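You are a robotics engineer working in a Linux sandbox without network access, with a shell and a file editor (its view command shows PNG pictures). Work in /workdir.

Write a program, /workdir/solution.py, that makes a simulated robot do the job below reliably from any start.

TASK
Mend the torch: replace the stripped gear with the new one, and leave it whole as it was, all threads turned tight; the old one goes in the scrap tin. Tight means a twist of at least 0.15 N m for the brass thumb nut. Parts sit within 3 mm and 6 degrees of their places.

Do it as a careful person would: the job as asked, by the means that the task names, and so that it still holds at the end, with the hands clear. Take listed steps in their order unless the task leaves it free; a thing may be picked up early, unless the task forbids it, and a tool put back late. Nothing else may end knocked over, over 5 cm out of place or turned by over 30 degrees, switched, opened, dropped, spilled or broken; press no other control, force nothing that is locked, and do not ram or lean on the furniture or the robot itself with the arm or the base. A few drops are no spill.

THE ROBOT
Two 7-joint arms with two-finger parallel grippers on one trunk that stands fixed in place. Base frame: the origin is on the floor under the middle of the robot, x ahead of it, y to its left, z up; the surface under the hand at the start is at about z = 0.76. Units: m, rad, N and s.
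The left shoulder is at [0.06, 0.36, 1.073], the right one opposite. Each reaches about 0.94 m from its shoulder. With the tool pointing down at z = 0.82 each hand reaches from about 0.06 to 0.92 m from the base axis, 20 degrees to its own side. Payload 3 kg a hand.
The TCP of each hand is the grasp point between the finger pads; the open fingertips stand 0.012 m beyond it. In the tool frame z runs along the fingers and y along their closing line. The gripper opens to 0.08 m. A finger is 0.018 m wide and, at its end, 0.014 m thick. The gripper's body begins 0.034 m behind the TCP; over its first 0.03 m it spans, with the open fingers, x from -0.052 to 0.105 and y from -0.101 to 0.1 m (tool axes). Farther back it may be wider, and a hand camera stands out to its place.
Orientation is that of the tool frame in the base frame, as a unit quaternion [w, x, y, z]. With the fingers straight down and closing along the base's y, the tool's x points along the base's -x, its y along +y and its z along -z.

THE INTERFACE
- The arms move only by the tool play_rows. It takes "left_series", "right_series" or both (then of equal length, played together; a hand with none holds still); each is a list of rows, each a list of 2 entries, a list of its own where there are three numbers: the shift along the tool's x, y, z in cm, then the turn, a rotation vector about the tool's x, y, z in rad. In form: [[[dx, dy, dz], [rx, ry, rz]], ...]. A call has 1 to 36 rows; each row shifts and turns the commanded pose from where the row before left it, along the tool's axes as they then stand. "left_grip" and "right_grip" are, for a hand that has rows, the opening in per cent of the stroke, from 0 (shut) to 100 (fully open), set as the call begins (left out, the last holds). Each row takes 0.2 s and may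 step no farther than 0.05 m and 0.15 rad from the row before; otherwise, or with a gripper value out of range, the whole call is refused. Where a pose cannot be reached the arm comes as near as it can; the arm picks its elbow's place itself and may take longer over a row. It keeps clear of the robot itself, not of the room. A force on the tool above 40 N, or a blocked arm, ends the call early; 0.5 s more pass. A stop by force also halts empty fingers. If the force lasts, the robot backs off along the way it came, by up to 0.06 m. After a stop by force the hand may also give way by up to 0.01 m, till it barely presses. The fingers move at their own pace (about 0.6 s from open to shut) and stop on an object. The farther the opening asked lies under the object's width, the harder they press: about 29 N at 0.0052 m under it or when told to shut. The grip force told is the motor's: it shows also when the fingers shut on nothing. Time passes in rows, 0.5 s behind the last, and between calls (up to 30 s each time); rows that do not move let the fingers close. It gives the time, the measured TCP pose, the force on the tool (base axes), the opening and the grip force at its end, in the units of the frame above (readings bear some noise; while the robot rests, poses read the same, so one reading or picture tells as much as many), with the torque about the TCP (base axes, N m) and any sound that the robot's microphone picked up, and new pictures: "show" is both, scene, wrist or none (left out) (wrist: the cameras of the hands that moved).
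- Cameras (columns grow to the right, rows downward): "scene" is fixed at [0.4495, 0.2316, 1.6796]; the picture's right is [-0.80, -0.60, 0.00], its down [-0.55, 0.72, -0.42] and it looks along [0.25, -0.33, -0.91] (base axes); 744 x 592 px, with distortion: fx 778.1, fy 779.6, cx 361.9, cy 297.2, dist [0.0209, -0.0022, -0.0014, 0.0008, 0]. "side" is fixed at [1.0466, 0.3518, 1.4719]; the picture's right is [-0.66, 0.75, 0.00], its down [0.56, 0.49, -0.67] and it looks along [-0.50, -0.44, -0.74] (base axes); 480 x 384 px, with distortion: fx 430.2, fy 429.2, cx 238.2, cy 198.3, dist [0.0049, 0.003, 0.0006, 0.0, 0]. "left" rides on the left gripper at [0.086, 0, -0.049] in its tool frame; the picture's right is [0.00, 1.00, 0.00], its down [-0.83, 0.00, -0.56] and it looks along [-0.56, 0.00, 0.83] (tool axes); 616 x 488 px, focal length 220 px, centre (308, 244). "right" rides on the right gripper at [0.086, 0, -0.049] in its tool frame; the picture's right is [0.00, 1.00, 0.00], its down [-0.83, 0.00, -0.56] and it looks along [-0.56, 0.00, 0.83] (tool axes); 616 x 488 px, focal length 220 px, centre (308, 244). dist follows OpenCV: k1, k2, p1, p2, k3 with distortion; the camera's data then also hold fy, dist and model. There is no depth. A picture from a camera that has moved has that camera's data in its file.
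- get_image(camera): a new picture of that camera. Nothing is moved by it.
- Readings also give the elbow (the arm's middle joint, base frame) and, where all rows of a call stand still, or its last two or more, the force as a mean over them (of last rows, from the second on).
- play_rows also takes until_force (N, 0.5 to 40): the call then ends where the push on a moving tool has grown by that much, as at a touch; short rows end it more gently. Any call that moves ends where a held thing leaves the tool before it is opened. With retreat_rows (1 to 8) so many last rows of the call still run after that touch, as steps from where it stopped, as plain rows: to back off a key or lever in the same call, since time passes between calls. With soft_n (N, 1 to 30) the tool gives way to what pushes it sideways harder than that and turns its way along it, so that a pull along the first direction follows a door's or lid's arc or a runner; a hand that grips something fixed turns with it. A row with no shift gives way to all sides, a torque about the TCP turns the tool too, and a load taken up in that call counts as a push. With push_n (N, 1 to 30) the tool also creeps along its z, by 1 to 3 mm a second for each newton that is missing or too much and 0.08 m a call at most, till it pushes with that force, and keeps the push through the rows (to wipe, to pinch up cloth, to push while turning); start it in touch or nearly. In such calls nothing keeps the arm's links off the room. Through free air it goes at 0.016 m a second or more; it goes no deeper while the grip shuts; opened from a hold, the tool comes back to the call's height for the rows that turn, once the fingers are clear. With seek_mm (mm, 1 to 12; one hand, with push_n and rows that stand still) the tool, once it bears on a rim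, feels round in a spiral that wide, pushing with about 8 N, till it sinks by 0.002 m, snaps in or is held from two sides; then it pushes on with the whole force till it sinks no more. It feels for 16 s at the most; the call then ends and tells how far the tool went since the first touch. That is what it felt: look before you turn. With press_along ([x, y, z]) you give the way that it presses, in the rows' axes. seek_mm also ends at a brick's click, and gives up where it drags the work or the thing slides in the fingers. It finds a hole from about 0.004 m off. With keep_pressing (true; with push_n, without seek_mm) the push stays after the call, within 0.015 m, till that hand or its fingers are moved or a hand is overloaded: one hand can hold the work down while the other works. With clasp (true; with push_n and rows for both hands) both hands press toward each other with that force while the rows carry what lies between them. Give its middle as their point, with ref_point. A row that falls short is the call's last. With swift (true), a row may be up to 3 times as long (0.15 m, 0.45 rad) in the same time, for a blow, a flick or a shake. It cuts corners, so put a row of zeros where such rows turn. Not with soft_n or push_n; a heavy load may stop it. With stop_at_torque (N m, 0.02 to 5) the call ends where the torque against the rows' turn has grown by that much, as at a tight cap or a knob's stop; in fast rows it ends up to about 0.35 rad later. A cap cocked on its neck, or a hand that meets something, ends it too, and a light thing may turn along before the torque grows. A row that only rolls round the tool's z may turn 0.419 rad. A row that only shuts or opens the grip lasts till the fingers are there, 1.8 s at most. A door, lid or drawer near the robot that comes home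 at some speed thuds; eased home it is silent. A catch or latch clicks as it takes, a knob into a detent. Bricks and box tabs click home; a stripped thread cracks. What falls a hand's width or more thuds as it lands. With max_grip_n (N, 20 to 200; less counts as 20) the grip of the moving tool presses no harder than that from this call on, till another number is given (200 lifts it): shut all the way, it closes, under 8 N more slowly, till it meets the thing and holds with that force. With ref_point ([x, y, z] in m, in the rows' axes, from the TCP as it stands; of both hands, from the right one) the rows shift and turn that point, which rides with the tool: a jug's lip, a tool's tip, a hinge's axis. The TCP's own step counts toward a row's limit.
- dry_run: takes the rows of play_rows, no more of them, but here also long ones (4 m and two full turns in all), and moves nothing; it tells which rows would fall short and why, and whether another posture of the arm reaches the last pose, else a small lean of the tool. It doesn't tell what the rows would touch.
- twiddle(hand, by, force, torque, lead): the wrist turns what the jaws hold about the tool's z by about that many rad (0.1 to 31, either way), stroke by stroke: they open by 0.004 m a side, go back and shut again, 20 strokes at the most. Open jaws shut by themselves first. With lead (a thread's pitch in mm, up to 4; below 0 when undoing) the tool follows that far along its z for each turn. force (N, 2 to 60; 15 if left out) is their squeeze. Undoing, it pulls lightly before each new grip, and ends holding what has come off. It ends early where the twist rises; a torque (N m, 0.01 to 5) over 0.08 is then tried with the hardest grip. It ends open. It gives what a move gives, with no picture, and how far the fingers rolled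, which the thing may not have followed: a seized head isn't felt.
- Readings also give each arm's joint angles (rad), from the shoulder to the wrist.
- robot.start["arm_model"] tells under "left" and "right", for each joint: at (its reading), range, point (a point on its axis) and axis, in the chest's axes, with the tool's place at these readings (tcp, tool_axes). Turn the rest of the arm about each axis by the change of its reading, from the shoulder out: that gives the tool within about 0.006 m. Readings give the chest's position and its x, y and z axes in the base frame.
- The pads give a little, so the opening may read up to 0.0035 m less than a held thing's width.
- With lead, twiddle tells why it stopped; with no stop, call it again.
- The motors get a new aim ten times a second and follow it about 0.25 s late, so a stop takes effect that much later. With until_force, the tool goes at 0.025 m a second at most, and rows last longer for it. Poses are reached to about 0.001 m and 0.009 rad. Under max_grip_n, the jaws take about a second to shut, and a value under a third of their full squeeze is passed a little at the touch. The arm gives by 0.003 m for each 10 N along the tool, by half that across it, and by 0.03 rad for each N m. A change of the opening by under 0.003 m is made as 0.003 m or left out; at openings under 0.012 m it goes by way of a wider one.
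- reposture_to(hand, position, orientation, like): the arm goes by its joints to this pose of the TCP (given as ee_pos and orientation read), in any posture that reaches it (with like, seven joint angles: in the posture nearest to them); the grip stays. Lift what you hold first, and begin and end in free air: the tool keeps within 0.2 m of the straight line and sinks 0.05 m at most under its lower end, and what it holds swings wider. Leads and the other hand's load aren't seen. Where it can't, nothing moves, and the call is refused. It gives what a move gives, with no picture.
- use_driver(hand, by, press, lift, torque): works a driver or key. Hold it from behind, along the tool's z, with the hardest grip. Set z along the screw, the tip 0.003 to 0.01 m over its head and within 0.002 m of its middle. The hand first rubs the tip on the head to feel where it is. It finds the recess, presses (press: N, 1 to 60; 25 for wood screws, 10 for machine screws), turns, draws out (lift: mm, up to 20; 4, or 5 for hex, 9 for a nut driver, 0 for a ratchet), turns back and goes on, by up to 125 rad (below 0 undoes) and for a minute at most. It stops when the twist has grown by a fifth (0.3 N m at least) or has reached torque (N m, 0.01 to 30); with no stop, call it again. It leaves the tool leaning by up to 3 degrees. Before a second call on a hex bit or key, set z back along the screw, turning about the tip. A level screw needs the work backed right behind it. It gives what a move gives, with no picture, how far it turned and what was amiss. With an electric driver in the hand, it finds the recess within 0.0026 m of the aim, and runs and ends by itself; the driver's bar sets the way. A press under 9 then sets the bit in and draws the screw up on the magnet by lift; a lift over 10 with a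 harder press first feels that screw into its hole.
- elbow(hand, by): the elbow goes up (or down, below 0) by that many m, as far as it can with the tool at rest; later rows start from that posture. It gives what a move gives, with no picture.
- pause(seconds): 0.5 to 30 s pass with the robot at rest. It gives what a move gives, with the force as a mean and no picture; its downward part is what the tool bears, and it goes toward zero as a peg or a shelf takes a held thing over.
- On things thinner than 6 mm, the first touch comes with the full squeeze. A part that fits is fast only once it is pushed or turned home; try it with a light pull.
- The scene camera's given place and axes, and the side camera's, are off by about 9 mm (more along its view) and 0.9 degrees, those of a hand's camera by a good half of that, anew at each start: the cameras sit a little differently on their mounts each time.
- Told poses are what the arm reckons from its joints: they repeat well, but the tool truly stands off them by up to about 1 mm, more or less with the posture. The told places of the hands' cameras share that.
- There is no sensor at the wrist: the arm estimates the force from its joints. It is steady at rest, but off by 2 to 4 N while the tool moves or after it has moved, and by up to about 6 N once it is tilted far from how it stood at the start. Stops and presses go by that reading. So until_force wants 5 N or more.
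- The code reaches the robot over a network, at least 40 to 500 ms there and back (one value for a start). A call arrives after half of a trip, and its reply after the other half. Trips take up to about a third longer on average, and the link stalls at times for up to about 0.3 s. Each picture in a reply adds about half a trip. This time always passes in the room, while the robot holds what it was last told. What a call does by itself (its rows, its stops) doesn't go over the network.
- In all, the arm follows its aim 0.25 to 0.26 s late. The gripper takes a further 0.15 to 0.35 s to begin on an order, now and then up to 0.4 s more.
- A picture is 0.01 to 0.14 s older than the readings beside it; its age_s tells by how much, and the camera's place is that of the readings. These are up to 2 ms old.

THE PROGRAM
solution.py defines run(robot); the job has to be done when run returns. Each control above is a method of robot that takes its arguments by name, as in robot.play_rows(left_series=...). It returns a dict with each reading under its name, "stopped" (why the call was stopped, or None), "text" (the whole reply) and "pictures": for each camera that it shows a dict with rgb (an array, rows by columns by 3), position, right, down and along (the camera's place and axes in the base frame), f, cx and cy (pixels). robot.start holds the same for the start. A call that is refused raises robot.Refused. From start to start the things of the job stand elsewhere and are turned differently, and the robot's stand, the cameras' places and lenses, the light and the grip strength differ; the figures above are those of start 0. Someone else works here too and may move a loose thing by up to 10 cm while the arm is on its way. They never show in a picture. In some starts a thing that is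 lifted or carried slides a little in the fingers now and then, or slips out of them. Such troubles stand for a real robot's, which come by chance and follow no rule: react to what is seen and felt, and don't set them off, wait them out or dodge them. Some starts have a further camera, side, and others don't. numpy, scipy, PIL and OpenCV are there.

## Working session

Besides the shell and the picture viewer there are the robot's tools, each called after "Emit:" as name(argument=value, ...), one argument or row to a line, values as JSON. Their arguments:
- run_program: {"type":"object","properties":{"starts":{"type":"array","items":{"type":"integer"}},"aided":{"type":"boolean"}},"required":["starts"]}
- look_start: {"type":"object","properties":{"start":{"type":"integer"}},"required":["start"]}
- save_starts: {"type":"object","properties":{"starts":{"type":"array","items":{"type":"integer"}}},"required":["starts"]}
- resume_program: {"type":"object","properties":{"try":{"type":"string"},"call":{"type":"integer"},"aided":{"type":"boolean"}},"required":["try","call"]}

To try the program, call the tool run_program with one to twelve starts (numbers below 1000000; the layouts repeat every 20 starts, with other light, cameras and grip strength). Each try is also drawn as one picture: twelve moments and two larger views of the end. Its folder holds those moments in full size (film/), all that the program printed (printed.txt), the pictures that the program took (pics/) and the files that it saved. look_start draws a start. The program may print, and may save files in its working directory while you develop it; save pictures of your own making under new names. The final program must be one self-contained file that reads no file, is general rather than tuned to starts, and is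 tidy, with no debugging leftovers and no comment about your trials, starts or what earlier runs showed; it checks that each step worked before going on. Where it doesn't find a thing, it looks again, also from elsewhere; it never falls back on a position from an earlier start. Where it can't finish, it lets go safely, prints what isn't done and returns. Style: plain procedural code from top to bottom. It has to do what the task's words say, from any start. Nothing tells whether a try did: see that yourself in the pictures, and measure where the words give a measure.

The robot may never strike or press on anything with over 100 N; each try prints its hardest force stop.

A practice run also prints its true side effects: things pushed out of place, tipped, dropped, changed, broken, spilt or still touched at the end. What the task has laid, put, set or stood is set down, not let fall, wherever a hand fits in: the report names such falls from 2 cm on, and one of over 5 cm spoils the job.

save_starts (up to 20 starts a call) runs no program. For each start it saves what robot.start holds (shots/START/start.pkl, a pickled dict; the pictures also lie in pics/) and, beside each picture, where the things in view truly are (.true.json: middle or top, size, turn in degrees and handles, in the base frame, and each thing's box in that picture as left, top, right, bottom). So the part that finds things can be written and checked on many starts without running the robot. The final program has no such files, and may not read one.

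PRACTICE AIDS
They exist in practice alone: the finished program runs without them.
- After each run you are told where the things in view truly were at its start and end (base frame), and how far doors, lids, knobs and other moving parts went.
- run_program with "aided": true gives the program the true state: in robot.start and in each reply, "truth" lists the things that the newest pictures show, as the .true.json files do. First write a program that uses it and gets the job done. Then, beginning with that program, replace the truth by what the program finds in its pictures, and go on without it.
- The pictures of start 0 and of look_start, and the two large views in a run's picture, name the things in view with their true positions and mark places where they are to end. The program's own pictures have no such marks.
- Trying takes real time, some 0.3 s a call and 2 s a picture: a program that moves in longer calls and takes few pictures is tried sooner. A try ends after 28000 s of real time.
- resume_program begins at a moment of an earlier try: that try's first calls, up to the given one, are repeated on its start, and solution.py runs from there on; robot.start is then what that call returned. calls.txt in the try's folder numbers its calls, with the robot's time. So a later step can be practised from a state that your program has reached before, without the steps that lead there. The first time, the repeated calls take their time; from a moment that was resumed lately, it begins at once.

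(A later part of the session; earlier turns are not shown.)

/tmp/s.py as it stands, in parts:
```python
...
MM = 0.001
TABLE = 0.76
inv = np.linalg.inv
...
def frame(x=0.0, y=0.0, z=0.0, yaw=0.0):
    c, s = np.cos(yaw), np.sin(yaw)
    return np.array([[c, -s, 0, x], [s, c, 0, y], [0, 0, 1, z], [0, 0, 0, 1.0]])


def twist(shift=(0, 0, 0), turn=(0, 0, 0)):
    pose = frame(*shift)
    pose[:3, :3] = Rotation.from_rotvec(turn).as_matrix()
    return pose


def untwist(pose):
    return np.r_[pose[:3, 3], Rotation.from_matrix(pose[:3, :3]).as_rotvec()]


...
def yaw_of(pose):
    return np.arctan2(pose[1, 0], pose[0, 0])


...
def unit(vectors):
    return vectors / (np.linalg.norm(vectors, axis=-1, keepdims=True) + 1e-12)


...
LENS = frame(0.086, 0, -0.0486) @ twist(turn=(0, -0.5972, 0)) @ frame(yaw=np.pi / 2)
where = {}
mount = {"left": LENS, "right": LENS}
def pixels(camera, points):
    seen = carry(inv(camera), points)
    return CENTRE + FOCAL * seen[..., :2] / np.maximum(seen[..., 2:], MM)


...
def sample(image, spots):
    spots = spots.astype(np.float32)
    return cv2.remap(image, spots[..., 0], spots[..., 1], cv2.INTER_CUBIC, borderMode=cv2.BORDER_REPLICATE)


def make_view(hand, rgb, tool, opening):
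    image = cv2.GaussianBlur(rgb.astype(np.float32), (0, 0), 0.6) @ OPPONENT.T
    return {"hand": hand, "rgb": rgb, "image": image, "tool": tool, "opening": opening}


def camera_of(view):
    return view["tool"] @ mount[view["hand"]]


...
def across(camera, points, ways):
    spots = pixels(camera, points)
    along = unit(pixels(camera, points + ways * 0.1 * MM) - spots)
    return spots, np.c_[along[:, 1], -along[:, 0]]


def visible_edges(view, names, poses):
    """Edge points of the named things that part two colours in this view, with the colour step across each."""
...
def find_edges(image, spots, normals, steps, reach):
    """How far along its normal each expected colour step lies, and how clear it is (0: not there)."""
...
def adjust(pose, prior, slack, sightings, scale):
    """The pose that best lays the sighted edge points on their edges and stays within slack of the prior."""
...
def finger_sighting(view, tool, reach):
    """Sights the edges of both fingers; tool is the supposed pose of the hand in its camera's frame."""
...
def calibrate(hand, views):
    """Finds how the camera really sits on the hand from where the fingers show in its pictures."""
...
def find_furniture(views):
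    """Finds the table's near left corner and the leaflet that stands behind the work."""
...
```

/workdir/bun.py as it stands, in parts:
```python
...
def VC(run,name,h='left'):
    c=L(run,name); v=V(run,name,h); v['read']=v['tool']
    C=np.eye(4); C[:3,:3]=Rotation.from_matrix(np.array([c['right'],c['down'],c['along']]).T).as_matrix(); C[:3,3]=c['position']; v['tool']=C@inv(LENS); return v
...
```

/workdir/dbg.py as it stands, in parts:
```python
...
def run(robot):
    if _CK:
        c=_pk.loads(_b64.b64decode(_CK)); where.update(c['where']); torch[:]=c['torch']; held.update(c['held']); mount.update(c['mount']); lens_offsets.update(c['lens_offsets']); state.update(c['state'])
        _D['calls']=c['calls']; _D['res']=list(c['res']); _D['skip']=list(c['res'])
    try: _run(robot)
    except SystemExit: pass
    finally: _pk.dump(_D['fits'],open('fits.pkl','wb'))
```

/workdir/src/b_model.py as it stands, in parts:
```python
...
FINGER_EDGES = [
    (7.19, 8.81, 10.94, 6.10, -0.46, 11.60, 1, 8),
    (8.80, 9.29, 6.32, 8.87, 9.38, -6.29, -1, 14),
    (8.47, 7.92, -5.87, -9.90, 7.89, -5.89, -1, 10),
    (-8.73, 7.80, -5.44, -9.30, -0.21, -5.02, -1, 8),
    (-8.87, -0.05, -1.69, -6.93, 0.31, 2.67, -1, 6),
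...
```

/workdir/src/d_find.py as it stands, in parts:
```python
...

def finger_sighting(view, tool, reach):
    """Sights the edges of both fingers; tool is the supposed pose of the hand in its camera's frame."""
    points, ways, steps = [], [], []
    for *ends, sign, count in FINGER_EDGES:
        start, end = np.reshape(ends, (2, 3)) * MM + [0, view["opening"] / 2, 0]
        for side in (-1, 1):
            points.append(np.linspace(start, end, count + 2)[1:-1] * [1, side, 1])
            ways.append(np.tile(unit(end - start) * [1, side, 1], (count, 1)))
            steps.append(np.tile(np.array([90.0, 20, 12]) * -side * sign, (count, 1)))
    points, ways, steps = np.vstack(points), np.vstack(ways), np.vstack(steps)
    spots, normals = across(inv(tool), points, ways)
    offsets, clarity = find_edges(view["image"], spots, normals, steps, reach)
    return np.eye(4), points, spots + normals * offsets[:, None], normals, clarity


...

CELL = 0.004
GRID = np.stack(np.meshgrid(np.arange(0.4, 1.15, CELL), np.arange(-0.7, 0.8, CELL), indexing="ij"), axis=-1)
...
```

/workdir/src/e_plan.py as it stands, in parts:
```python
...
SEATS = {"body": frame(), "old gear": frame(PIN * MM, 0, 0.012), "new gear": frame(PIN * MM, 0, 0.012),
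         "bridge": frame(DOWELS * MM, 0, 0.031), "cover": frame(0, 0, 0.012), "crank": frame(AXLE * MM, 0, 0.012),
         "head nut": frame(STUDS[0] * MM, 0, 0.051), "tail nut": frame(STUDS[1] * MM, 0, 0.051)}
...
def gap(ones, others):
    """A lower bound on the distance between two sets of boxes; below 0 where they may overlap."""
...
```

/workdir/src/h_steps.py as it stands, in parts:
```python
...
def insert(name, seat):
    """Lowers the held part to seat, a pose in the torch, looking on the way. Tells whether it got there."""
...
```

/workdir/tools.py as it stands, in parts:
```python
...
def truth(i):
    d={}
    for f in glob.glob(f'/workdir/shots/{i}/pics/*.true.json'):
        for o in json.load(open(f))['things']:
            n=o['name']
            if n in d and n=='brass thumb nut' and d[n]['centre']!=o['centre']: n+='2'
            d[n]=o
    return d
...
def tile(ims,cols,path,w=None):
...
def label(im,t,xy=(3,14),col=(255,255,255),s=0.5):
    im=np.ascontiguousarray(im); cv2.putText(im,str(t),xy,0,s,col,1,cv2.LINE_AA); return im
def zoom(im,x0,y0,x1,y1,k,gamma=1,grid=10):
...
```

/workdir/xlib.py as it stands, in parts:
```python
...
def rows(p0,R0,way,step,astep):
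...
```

View /workdir/v/a.png

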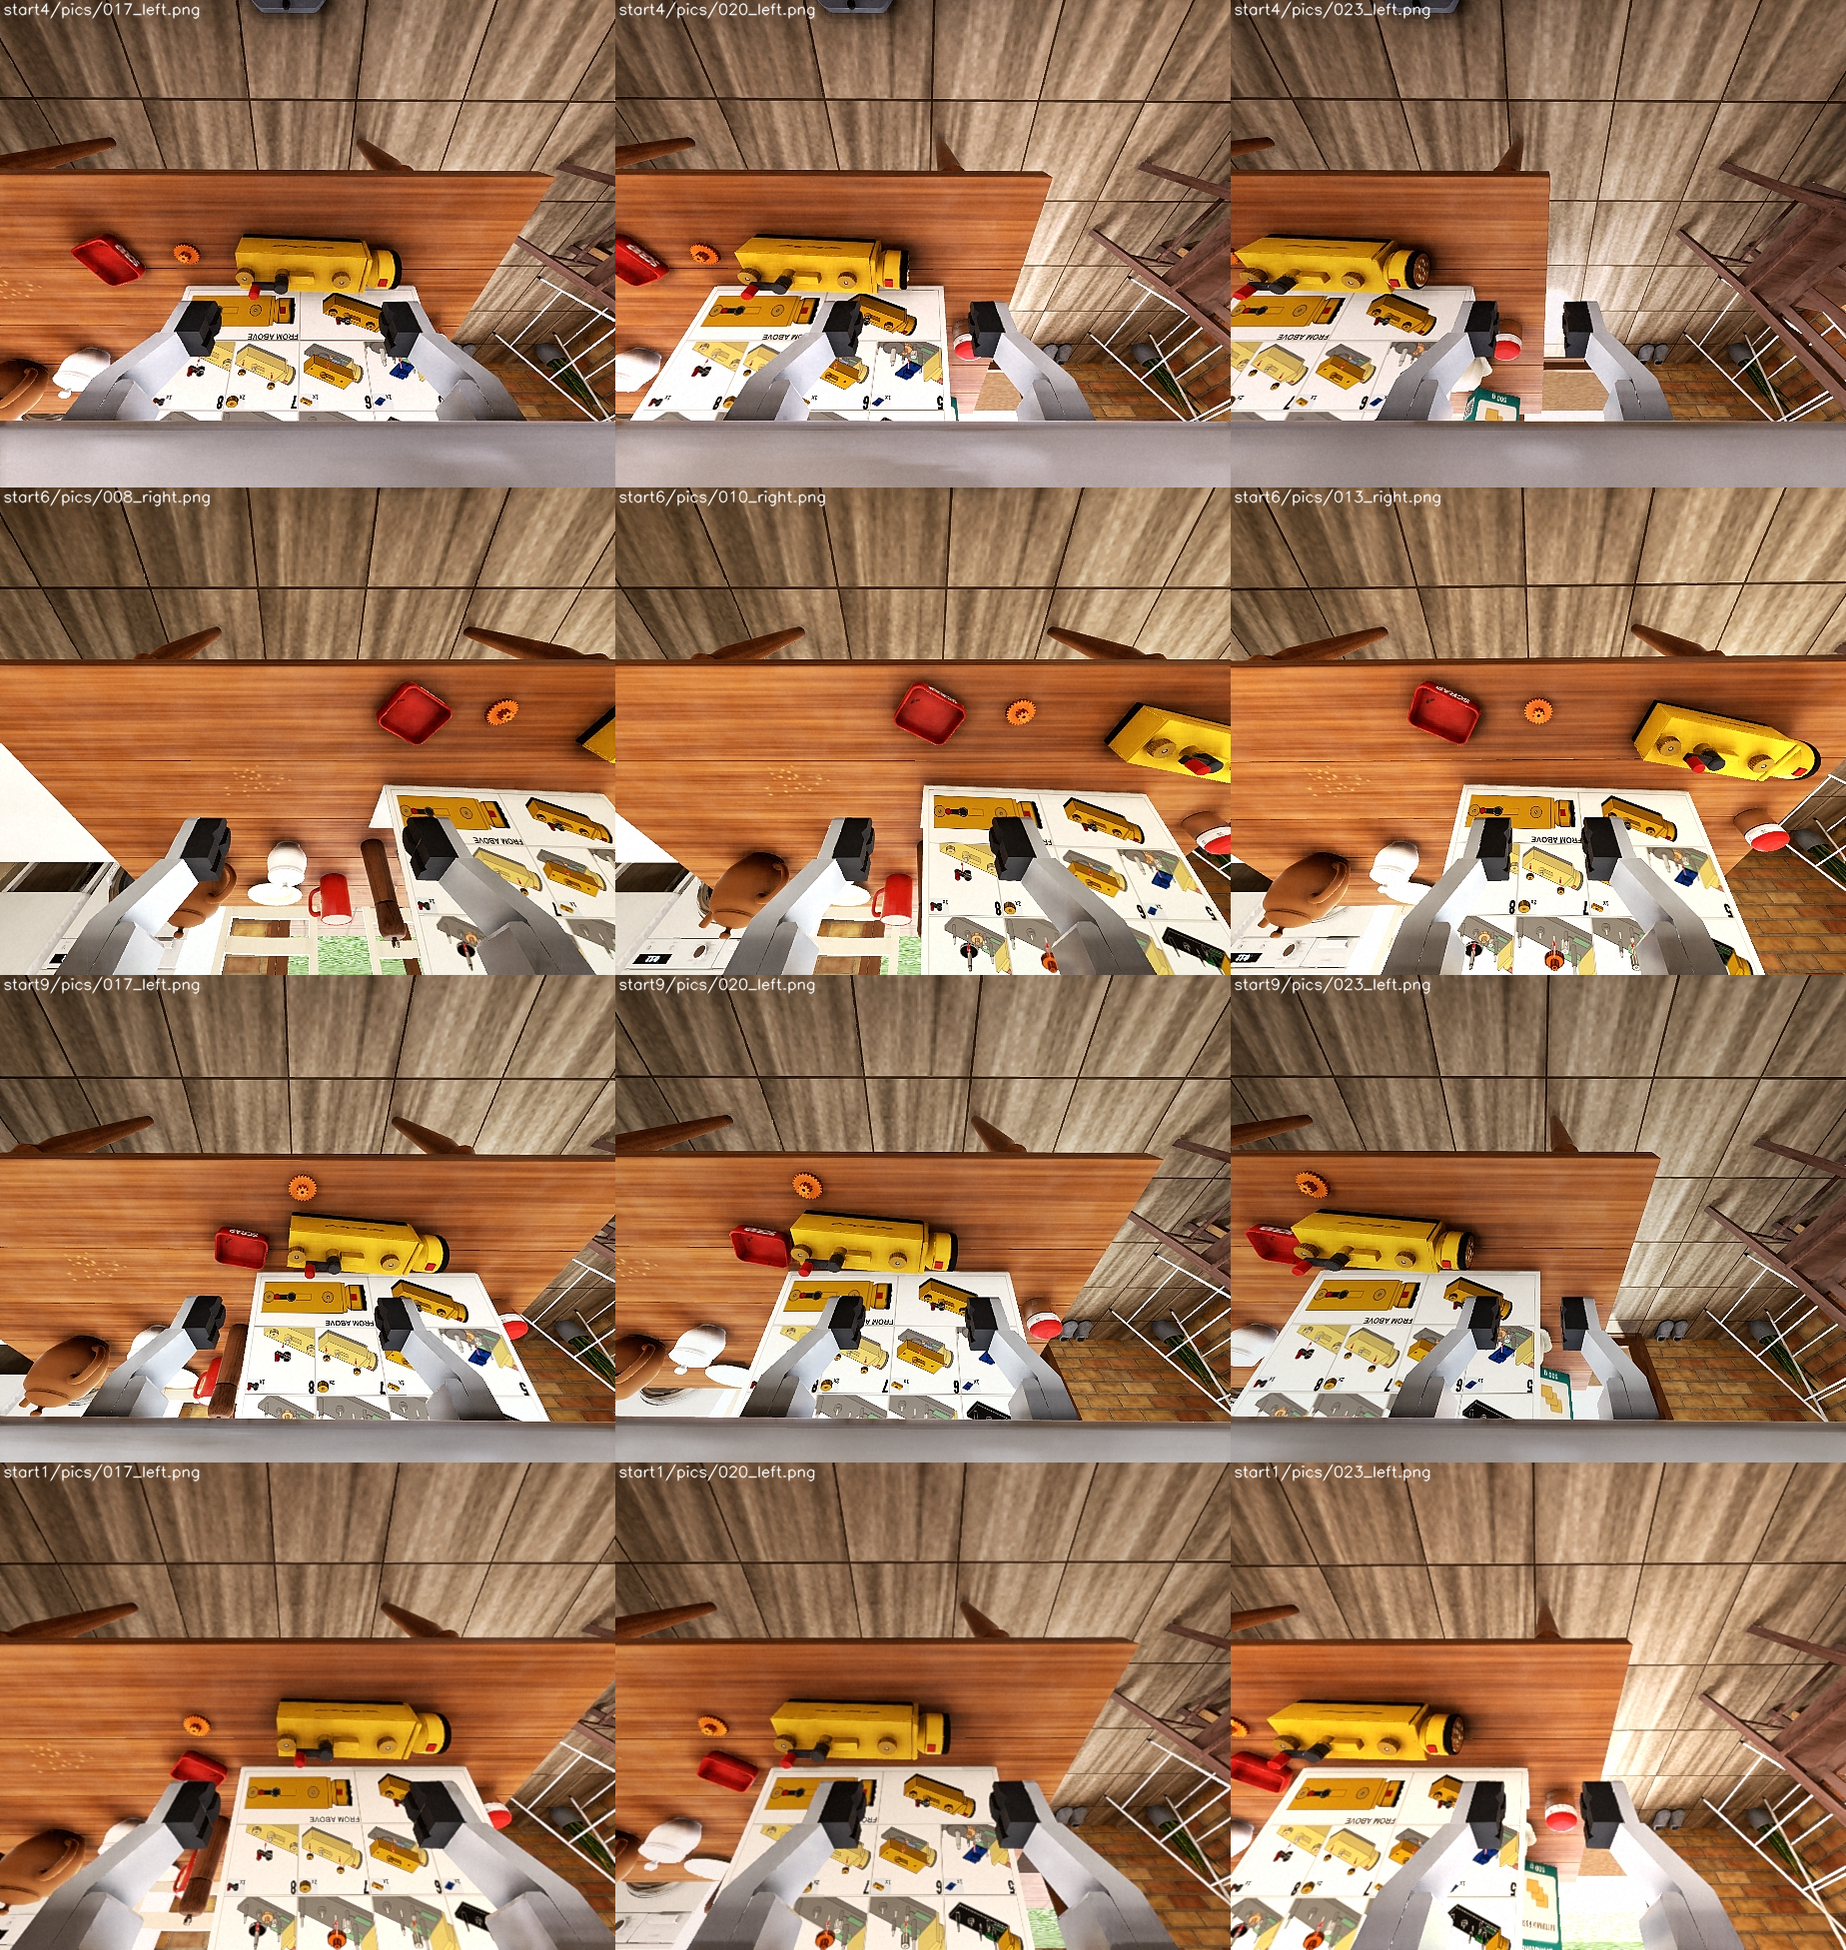

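```bash
cd /workdir; cat > dev.py <<'E'
import sys,glob,os,pickle,time,json; sys.path.insert(0,'/workdir')
for f in sorted(glob.glob('/workdir/src/*.py')): exec(compile(open(f).read(),f,'exec'))
from tools import tile,label,zoom,start,truth
from PIL import Image
np.set_printoptions(precision=2,suppress=True,linewidth=200)
def rundir(r): return sorted(glob.glob(f'/workdir/runs/{r}'))[-1]
def picfiles(run,h): return [f for f in sorted(glob.glob(f'{rundir(run)}/pics/*_{h}.png'),key=lambda f:int(f.split('/')[-1].split('_')[0])) if not f.endswith(f'/000_{h}.png')]
def PV(run,h,k,opening,tool=None):
    f=picfiles(run,h)[k]
    if tool is None:
        c=json.load(open(f[:-4]+'.json')); tool=twist(c['position'],Rotation.from_matrix(np.transpose([c[a] for a in('right','down','along')])).as_rotvec())@inv(LENS)
    v=make_view(h,np.array(Image.open(f).convert('RGB')),tool,opening); v['name']=run[:3]+run[9:]+f' {h[0]}{k}'; return v
def drawfit(v,names,k=3,pad=25,box_=None,poses=None):
    P,n,st,src=visible_edges(v,names,poses or where); uv=pixels(camera_of(v),P)
    if len(P)==0: return v['rgb'].copy()
    o,c=find_edges(v['image'],uv,n,st,3)
    x0,y0=np.maximum(uv.min(0)-pad,0).astype(int); x1,y1=np.minimum(uv.max(0)+pad,[616,488]).astype(int)
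    if box_: x0,y0,x1,y1=box_
    z=zoom(v['rgb'],x0,y0,x1,y1,k,.8,0)
    for (a,b),oo,cc in zip(uv,o,c): cv2.circle(z,(int((a-x0+.5)*k),int((b-y0+.5)*k)),1,(0,255,0) if cc>0 and abs(oo)<1.5 else (255,0,255),-1)
    return label(z,v.get('name',''),col=(0,255,255))
E
cat > t3.py <<'E'
from dev import *
def settle(tool,views,reaches):
    for reach in reaches:
        s=[finger_sighting(v,tool,reach) for v in views]
        tool,share=adjust(tool,inv(LENS),[.01]*3+[.012]*3,s,reach/4)
    return tool,share
for s in (0,1,4,6,9,7):
  for h in ('left','right'):
    o=int(h=='left'); vs=[PV(f'012_start{s}',h,o+k,w) for k,w in enumerate((.075,.05,.03))]
    q=calibrate(h,vs); a=untwist(inv(LENS)@mount[h])*1e3
    t=time.time(); R=sorted((settle(inv(LENS)@frame(*(np.array(c)-2)*.007),vs[1:],(8,5,3)) for c in np.ndindex(5,5,5)),key=lambda r:-r[1])
    T,q2=settle(R[0][0],vs,(3,2,2))
    print(s,h,'%.2f'%q,a,'| %.2f'%q2,untwist(inv(LENS)@inv(T))*1e3,sum(r[1]>R[0][1]-.05 for r in R),'%.1f'%(time.time()-t))
E
OMP_NUM_THREADS=1 python3 t3.py
```

```text
0 left 0.93 [-3.8   6.52  6.36 -0.5   3.95  7.47] | 0.94 [-3.77  6.47  6.39 -1.16  3.68  7.43] 1 2.0
0 right 0.93 [-1.    1.76  1.13 -9.91 -8.21  0.44] | 0.93 [ -0.98   1.74   1.15 -10.11  -8.33   0.51] 2 1.7
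1 left 0.52 [-2.95  2.93  9.04  4.88 18.85 -9.62] | 0.91 [-1.84  3.22 11.54 -6.32 -0.4   1.8 ] 1 1.9
1 right 0.51 [-1.2   0.32 -3.07 23.72 -9.74 52.84] | 0.40 [ -6.28  -8.39 -10.04   4.11  11.15  16.2 ] 5 1.8
4 left 0.61 [  2.66   9.37  -3.15  16.55   2.02 -36.42] | 0.45 [  7.61   2.48  -9.67   0.26 -16.45 -16.97] 7 1.8
4 right 0.95 [ -8.12   1.45  -0.08 -12.98   6.63  -0.9 ] | 0.95 [ -8.12   1.44  -0.08 -13.     6.66  -0.91] 2 1.8
6 left 0.92 [ -2.64   0.25 -12.65   4.69   7.58  -2.82] | 0.92 [ -2.63   0.25 -12.65   4.75   7.54  -2.81] 2 1.9
6 right 0.41 [-7.19 -6.84  3.75  2.61 17.42 17.83] | 0.49 [13.67 20.04 -2.71  6.44  7.01  1.53] 9 2.0
9 left 0.72 [  2.75  -5.94  -7.79 -13.29  13.54  -4.34] | 0.51 [  5.8   -3.12  -5.9  -19.32 -23.09  28.31] 9 1.9
9 right 0.92 [ 1.34  2.93  6.99  0.79 -6.19  2.7 ] | 0.92 [ 1.35  2.92  7.    0.72 -6.29  2.72] 2 1.9
7 left 0.94 [-0.9   0.87 -5.53 -3.48 -2.81  3.12] | 0.95 [-0.89  0.86 -5.53 -3.57 -2.87  3.16] 3 1.8
7 right 0.88 [ 1.29 -0.57  6.41 -6.15  5.94  0.38] | 0.88 [ 1.32 -0.57  6.42 -6.18  5.74  0.45] 1 1.8
```

```bash
cd /workdir; python3 - <<'E'
p='src/d_find.py'; s=open(p).read()
a=s.index('def finger_sighting'); b=s.index('CELL = 0.004')
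s=s[:a]+'''def finger_edges(opening):
    """Points on the edges of both fingers in the tool frame, with the direction and colour step of each."""
    points, ways, steps = [], [], []
    for *ends, sign, count in FINGER_EDGES:
        start, end = np.reshape(ends, (2, 3)) * MM + [0, opening / 2, 0]
        for side in (-1, 1):
            points.append(np.linspace(start, end, count + 2)[1:-1] * [1, side, 1])
            ways.append(np.tile(unit(end - start) * [1, side, 1], (count, 1)))
            steps.append(np.tile(np.array([90.0, 20, 12]) * -side * sign, (count, 1)))
    return np.vstack(points), np.vstack(ways), np.vstack(steps)


def likely_lenses(views):
    """Of many places where the camera might sit on the hand, those that put the fingers on the strongest edges."""
    shifts = (np.array(list(np.ndindex(25, 25, 17))) - [12, 12, 8]) * [0.0015, 0.0015, 0.003] @ LENS[:3, :3].T
    score = 0
    for view in views:
        points, ways, steps = finger_edges(view["opening"])
        spots, aside = pixels(LENS, points - shifts[:, None]), 2.5 * across(LENS, points, ways)[1]
        brightness = cv2.GaussianBlur(view["image"][..., 0], (0, 0), 1.2)
        change = sample(brightness, spots + aside) - sample(brightness, spots - aside)
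        score += np.clip(np.where(steps[:, 0], change * np.sign(steps[:, 0]), abs(change) / 2), -40, 40).sum(1)
    return [frame(*shifts[index]) @ LENS for index in np.argsort(-score)[:12]]


def calibrate(hand, views):
    """Finds how the camera really sits on the hand from where the fingers show. Gives the share of edges found."""
    def settle(lens):
        for reach in (5, 3, 3, 2, 2):
            sightings = []
            for view in views:
                points, ways, steps = finger_edges(view["opening"])
                spots, normals = across(lens, points, ways)
                offsets, clarity = find_edges(view["image"], spots, normals, steps, reach)
                sightings.append((np.eye(4), points, spots + normals * offsets[:, None], normals, clarity))
            seen, share = adjust(inv(lens), inv(LENS), [0.01] * 3 + [0.012] * 3, sightings, reach / 4)
            lens = inv(seen)
        return lens, share

    mount[hand], share = max(map(settle, likely_lenses(views)), key=lambda result: result[1])
    return share


'''+s[b:]
open(p,'w').write(s)
E
cat > t3.py <<'E'
from dev import *
for s in (0,1,3,4,6,7,9,10,11,12):
  for h in ('left','right'):
    o=int(h=='left'); n=(len(picfiles(f'012_start{s}',h))-o)//3
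    for r in range(n):
      vs=[PV(f'012_start{s}',h,o+k+3*r,w) for k,w in enumerate((.075,.05,.03))]; t=time.time()
      q=calibrate(h,vs); a=untwist(inv(LENS)@mount[h])*1e3
      print(s,h,'%.2f'%q,a,untwist(inv(LENS)@likely_lenses(vs)[0])[:3]*1e3,'%.1f'%(time.time()-t))
E
OMP_NUM_THREADS=1 python3 t3.py
```

```text
0 left 0.94 [-3.77  6.48  6.39 -1.1   3.65  7.46] [-4.5  6.   6. ] 2.5
0 right 0.93 [ -0.99   1.75   1.14 -10.04  -8.35   0.48] [-1.5  3.   0. ] 2.0
1 left 0.91 [-1.84  3.22 11.53 -6.23 -0.39  1.8 ] [-1.5  4.5 12. ] 1.9
1 left 0.94 [-1.78  3.38 11.89 -6.75 -1.04  1.67] [-1.5  4.5 12. ] 2.1
1 left 0.93 [-1.95  3.33 11.   -2.31  0.01  0.41] [-1.5  4.5 12. ] 2.2
1 right 0.94 [-2.69 -4.41 -4.88  4.05 -2.9   5.85] [-3.  -4.5 -6. ] 2.5
1 right 0.93 [-2.8  -4.28 -4.71  4.34 -2.14  4.92] [-3.  -4.5 -3. ] 2.6
1 right 0.91 [-2.57 -4.52 -5.08  3.97 -3.94  6.07] [-3.  -4.5 -6. ] 2.5
3 left 0.95 [ 5.86  2.25 -5.23 -3.88 -0.27 -0.64] [ 6.  3. -6.] 2.7
3 right 0.93 [ 0.94 -0.43  0.48 -3.03  2.76 -1.22] [ 1.5 -0.   0. ] 2.7
4 left 0.97 [ 3.07  5.56 -3.5  -7.55  3.06 -4.28] [ 3.  6. -3.] 2.9
4 left 0.93 [  2.86   5.43  -2.9  -11.34   4.74  -4.85] [ 3.  6. -3.] 2.9
4 left 0.95 [  2.91   5.38  -2.84 -12.12   4.3   -4.68] [ 3.  6. -3.] 2.9
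4 right 0.95 [ -8.1    1.45  -0.08 -12.87   6.52  -0.82] [-7.5  3.   0. ] 2.9
4 right 0.95 [ -8.12   1.55  -0.14 -11.86   6.47  -1.02] [-7.5  3.   0. ] 2.9
4 right 0.96 [ -8.13   1.45  -0.54 -10.81   6.2   -1.07] [-7.5  3.   0. ] 2.8
6 left 0.93 [ -2.62   0.26 -12.66   4.85   7.48  -2.77] [ -1.5   0.  -12. ] 2.7
6 left 0.94 [ -2.6    0.24 -12.73   4.81   7.6   -2.66] [ -1.5   0.  -12. ] 2.4
6 left 0.95 [ -2.62   0.31 -12.63   5.08   7.47  -2.76] [ -1.5   0.  -12. ] 2.6
6 right 0.93 [-2.92 -3.35  5.29 -4.56 -6.53  6.38] [-4.5 -3.   6. ] 2.4
6 right 0.95 [-3.1  -3.36  4.91 -2.4  -5.03  5.48] [-4.5 -3.   6. ] 2.9
6 right 0.94 [-3.   -3.35  5.02 -2.83 -5.86  6.03] [-4.5 -3.   6. ] 2.9
7 left 0.95 [-0.91  0.85 -5.53 -3.62 -2.76  3.11] [-1.5  1.5 -6. ] 2.9
7 left 0.95 [-0.79  0.78 -5.14 -5.79 -3.43  3.91] [-1.5  1.5 -6. ] 2.6
7 right 0.88 [ 1.33 -0.57  6.41 -6.12  5.63  0.52] [ 1.5 -0.   6. ] 2.9
7 right 0.89 [ 1.58 -0.49  6.32 -4.93  3.78  1.73] [ 1.5 -0.   6. ] 3.0
9 left 0.96 [ 4.01 -5.69 -9.23 -8.14 -3.2  -5.97] [ 4.5 -4.5 -9. ] 3.0
9 left 0.96 [ 4.15 -5.7  -9.55 -6.82 -4.07 -5.42] [ 4.5 -4.5 -9. ] 3.0
9 left 0.96 [ 4.05 -5.64 -9.9  -4.76 -3.2  -5.78] [ 4.5 -4.5 -9. ] 3.1
9 right 0.92 [ 1.34  2.94  6.98  0.99 -6.18  2.75] [0. 3. 6.] 3.1
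9 right 0.92 [ 1.38  2.86  7.6  -3.17 -6.57  2.91] [0. 3. 9.] 3.0
9 right 0.94 [ 1.56  2.96  6.65  2.78 -7.9   3.75] [0. 3. 6.] 3.1
10 left 0.95 [-2.49  0.87 -1.82  0.48 -5.8   0.05] [-3.   1.5 -3. ] 3.3
10 right 0.92 [ 8.62  5.92 -7.77 -6.51 -4.98  2.41] [ 7.5  6.  -9. ] 3.3
11 left 0.94 [ 1.8  -0.75 -9.67 -3.68 -1.25 -0.5 ] [ 1.5 -0.  -9. ] 2.9
11 right 0.94 [-1.82 -0.93 -1.47 -1.2  -5.13  7.23] [-3.  -1.5 -3. ] 3.0
12 left 0.92 [-1.48 -3.64  8.84 -8.09  3.53  4.57] [-1.5 -3.   9. ] 3.0
12 right 0.96 [  1.13  -2.28 -12.38  -9.86   2.25   0.58] [  1.5  -1.5 -12. ] 3.1
```

```bash
cd /workdir; cat > mock.py <<'E'
"""kinematic mock: perfect vision, checks reach / clearance along every row"""
import sys,glob,pickle,time
src=''.join(open(f).read() for f in sorted(glob.glob('/workdir/src/*.py')))
def trial(W,verbose=False,tag=''):
    G={}; exec(compile(src,'solution','exec'),G); np=G['np']; globals().update({k:G[k] for k in('frame','twist','inv','gap','yaw_of')})
    where,tool,held=G['where'],G['tool'],G['held']; out=[]; wd={'left':.03,'right':.03}; S={'worst':(1,''),'reach':(1,''),'calls':0,'rows':0,'looks':0,'top':0}; stack=[]
    def survey(): where.update(W)
    def play(hand,rows,opening=None,**o):
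        S['calls']+=1; S['rows']+=len(rows)
        if opening is not None: wd[hand]=opening
        for sh,tu in rows:
            assert np.linalg.norm(sh)<=5 and (np.linalg.norm(tu)<=.15 or (np.linalg.norm(sh)+abs(tu[0])+abs(tu[1])==0 and abs(tu[2])<=.419)),(sh,tu)
            G['set_tool'](hand,tool[hand]@twist(np.array(sh)/100,tu))
            r=G['spare_reach'](hand,tool[hand]); S['reach']=min(S['reach'],(r,'/'.join(stack)))
            if held[hand]: S['top']=max(S['top'],min(where[n][2,3] for n in held[hand])-.76)
            for n in where:
                if n in held[hand] or n=='table': continue
                g=gap(tool[hand]@(G['HAND'] if 'travel' in stack or n=='leaflet' else G['HAND'][6:]),G['bulk']([n]))
                if held[hand] and 'travel' in stack: g=min(g,gap(G['bulk'](held[hand]),G['bulk']([n])))
                if n not in G['torch'] or 'travel' in stack or g<.002: S['worst']=min(S['worst'],(g,n+' '+'/'.join(stack)))
        if 'stop_at_torque' in o and abs(rows[0][1][2])<.1: return 'torque'
    def look(hand): S['looks']+=1; return {'opening':wd[hand]}
    def shut_on(hand,name): wd[hand]=G['GRIPS'][name][3]*1e-3; S['calls']+=1; return True
    G.update(survey=survey,play=play,look=look,shut_on=shut_on,width=lambda h:wd[h],note=lambda r:None,fit=lambda v,n,g,*a:(where[n[0]],1.),print=lambda *a:out.append(' '.join(map(str,a))))
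    pp=lambda T:f"({T[0,3]:.3f},{T[1,3]:.3f},{np.degrees(yaw_of(T)):.0f})"
    def wrapf(n):
        f=G[n]
        def g(*a,**k):
            stack.append(n+''.join(':'+x for x in a if isinstance(x,str))); t=time.time()
            try: r=f(*a,**k)
            finally: stack.pop()
            if n=='free_spot': out.append(f"{a[0][0]}:{a[1]}{pp(r[1]) if r[1] is not None else None}{r[0]*1e3:.0f}"+(f"/{time.time()-t:.0f}s" if time.time()-t>2 else ''))
            if n=='best_torch_place': out.append('shift'+str(((r-where['body'])[:2,3]*1e3).round())+'%.0f'%(1e3*min(G['room']('left',p,G['obstacles'](G['torch']+['new gear'])) for p in G['work_poses'](r)[:8])))
            if n=='stroke_limits' and a[0] not in S: S[a[0]]=1; out.append('%.1f'%(r[1]-r[0]))
            if n=='grasp' and (a[0]=='right' or len(a)>3 and a[3]): out.append(f'[{a[0]} {a[1]} {a[3]}]')
            return r
        G[n]=g
    for n in('travel','free_spot','best_torch_place','stroke_limits','grasp','set_down','insert','unscrew','tighten','lift','slide_torch','swing_crank','bring_near','scrap_old_gear'): wrapf(n)
    tool.update(G['RESTS'])
    class R: start=None; Refused=KeyboardInterrupt
    t=time.time(); G['run'](R)
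    print(tag,' '.join(out),f"\n     gap {S['worst'][0]*1e3:.0f} {S['worst'][1]}; reach {S['reach'][0]*1e3:.0f} {S['reach'][1]}; calls {S['calls']} looks {S['looks']} rows {S['rows']} top {S['top']:.3f} {time.time()-t:.0f}s",flush=True)
if __name__=='__main__':
    L=pickle.load(open('layouts.pkl','rb'))
    for s in sys.argv[1:] or L: trial(L[int(s)],tag=str(s))
E
cat > t4.py <<'E'
from dev import *
L={}
for s in (0,1,3,4,6,7,9,10,11,12):
    where.clear(); vs=[]
    for h in ('right','left'):
        o=int(h=='left'); v=[PV(f'012_start{s}',h,o+k,w) for k,w in enumerate((.075,.05,.03))]; calibrate(h,v); vs+=v
    find_furniture(vs); L[s]=dict(where)
from bun import VC
for s in (2,5,8,13,17,19):
    where.clear(); run=f'009_start{s}'
    mk=lambda n,h:(lambda v:make_view(h,v['rgb'],v['tool'],v['opening']))(VC(run,n,h))
    vl=[mk(n,'left') for n in ('sl0','sl1','t0')]; vr=[mk(n,'right') for n in ('sr0','sr1','sr2')]
    calibrate('left',vl); calibrate('right',vr); find_furniture(vl[:2]+vr[:2]); L[s]=dict(where)
for s,(fx,ly,lx,lyy) in {14:(.675,.57,.915,.22),15:(.635,.54,.872,.202),16:(.63,.55,.872,.17),18:(.64,.5,.876,.007)}.items(): L[s]={'table':frame(fx,ly,TABLE),'leaflet':frame(lx,lyy,TABLE)}
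for s in sorted(L):
    t=truth(s); P=lambda n:frame(*t[n]['centre'][:2],TABLE,np.radians(t[n]['yaw']))
    L[s].update({n:P('torch cover')@SEATS[n] for n in torch}); L[s].update({'tin':P('scrap tin'),'new gear':P('new gear')})
    print(s,L[s]['table'][:2,3]*1e3,'%.1f'%np.degrees(yaw_of(L[s]['table'])),L[s]['leaflet'][:2,3]*1e3,'%.1f'%np.degrees(yaw_of(L[s]['leaflet'])),t.get('leaflet',{}).get('centre'))
pickle.dump({s:L[s] for s in sorted(L)},open('layouts.pkl','wb'))
E
export OMP_NUM_THREADS=1; cat bun.py | grep -n "^def VC" -A6; python3 t4.py
```

```text
22:def VC(run,name,h='left'):
23-    c=L(run,name); v=V(run,name,h); v['read']=v['tool']
24-    C=np.eye(4); C[:3,:3]=Rotation.from_matrix(np.array([c['right'],c['down'],c['along']]).T).as_matrix(); C[:3,3]=c['position']; v['tool']=C@inv(LENS); return v
25-def leaf(o): return frame(*o['centre'][:2],.76,np.radians(o['yaw']+90))@frame(-.068)
26-def scenes():
27-    S=[]; CL=['body','cover','crank','head nut','tail nut']
28-    for s in (2,5,8,13,17,19):Traceback (most recent call last):
  File "/workdir/t4.py", line 12, in <module>
    vl=[mk(n,'left') for n in ('sl0','sl1','t0')]; vr=[mk(n,'right') for n in ('sr0','sr1','sr2')]
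        ~~^^^^^^^^^^
  File "/workdir/t4.py", line 11, in <lambda>
    mk=lambda n,h:(lambda v:make_view(h,v['rgb'],v['tool'],v['opening']))(VC(run,n,h))
                                                                          ~~^^^^^^^^^
  File "/workdir/bun.py", line 23, in VC
    c=L(run,name); v=V(run,name,h); v['read']=v['tool']
      ^
NameError: name 'L' is not defined
```

```bash
cd /workdir; python3 - <<'E'
s=open('t4.py').read()
s=s.replace("from bun import VC\n","from calib import L as LL\n")
a=s.index("    mk=lambda"); b=s.index("    vl=[mk")
s=s[:a]+'''    def mk(n,h):
        c=LL(run,n); C=twist(c['position'],Rotation.from_matrix(np.array([c['right'],c['down'],c['along']]).T).as_rotvec()); return make_view(h,c['rgb'],C@inv(LENS),c['w'][h])
'''+s[b:]
open('t4.py','w').write(s)
E
export OMP_NUM_THREADS=1; python3 t4.py && python3 mock.py 0 1
```

```text
0 [582.61 446.92] -0.0 [815.82  53.88] -2.8 [0.883, 0.051, 0.905]
1 [685.3  501.18] -0.2 [925.55 146.49] 0.1 None
2 [535.25 549.78] -0.1 [765.88 185.87] 0.6 [0.831, 0.187, 0.905]
3 [534.45 548.71] -0.0 [749.3  105.53] 1.6 [0.816, 0.108, 0.905]
4 [535.46 398.64] -0.2 [744.2   52.54] 0.3 [0.81, 0.053, 0.905]
5 [538.7  598.62] -0.3 [751.93 240.91] -0.3 [0.819, 0.239, 0.905]
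6 [584.81 498.02] -0.2 [824.86  46.67] -3.3 [0.889, 0.045, 0.905]
7 [534.17 547.05] -0.0 [760.24 191.02] -0.1 [0.827, 0.19, 0.905]
8 [585.74 546.25] -0.0 [814.13 190.04] -0.3 None
9 [633.92 548.15] -0.0 [861.4  176.49] 0.3 None
10 [533.07 498.06] 0.0 [773.5 118.3] -2.4 [0.841, 0.115, 0.905]
11 [533.5  497.86] -0.0 [772.91 111.73] -1.1 [0.841, 0.111, 0.905]
12 [582.54 398.48] 0.2 [813.72  16.28] -2.1 [0.879, 0.014, 0.905]
13 [535.05 499.82] -0.1 [768.25 145.05] -2.6 [0.835, 0.141, 0.905]
14 [675. 570.] 0.0 [915. 220.] 0.0 None
15 [635. 540.] 0.0 [872. 202.] 0.0 [0.94, 0.202, 0.905]
16 [630. 550.] 0.0 [872. 170.] 0.0 None
17 [529.02 497.66] 0.0 [670.85 211.95] -1.7 [0.739, 0.21, 0.905]
18 [640. 500.] 0.0 [876.   7.] 0.0 [0.944, 0.007, 0.905]
19 [685.89 549.84] -0.0 [893.12 103.11] -2.7 [0.96, 0.099, 0.905]
0 shift[-14.   0.]18 l:cover(0.703,0.257,0)15 4.6 l:head nut(0.688,0.337,90)15 2.4 l:tail nut(0.748,0.337,0)15/2s l:cover(0.703,0.257,0)15 l:bridge(0.628,0.357,-180)15/2s l:old gear(0.627,-0.083,0)15 [right old gear 0] Done. 
     gap 4 crank grasp:left:cover; reach 16 unscrew:tail nut; calls 398 looks 107 rows 2133 top 0.116 12s
1 shift[-28.   7.]35 r:new gear(0.728,-0.049,-90)15 [right new gear 0.3] l:cover(0.805,0.331,0)15 4.6 l:head nut(0.745,0.411,60)15 4.6 l:tail nut(0.805,0.411,0)15 l:cover(0.805,0.331,0)15 l:bridge(0.745,0.471,90)6/2s l:old gear(0.820,0.471,-90)7/3s l:old gear(0.760,0.451,-90)15 l:old gear(0.760,0.451,-90)15 l:old gear(0.760,0.451,-90)15 l:old gear(0.760,0.451,-90)15 l:old gear(0.760,0.451,-90)15 l:old gear(0.760,0.451,-90)15 Not done: the old gear is not in the tin 
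     gap 4 crank grasp:left:cover; reach 9 slide_torch/grasp:left:head nut/travel:left; calls 363 looks 105 rows 2268 top 0.116 15s
```

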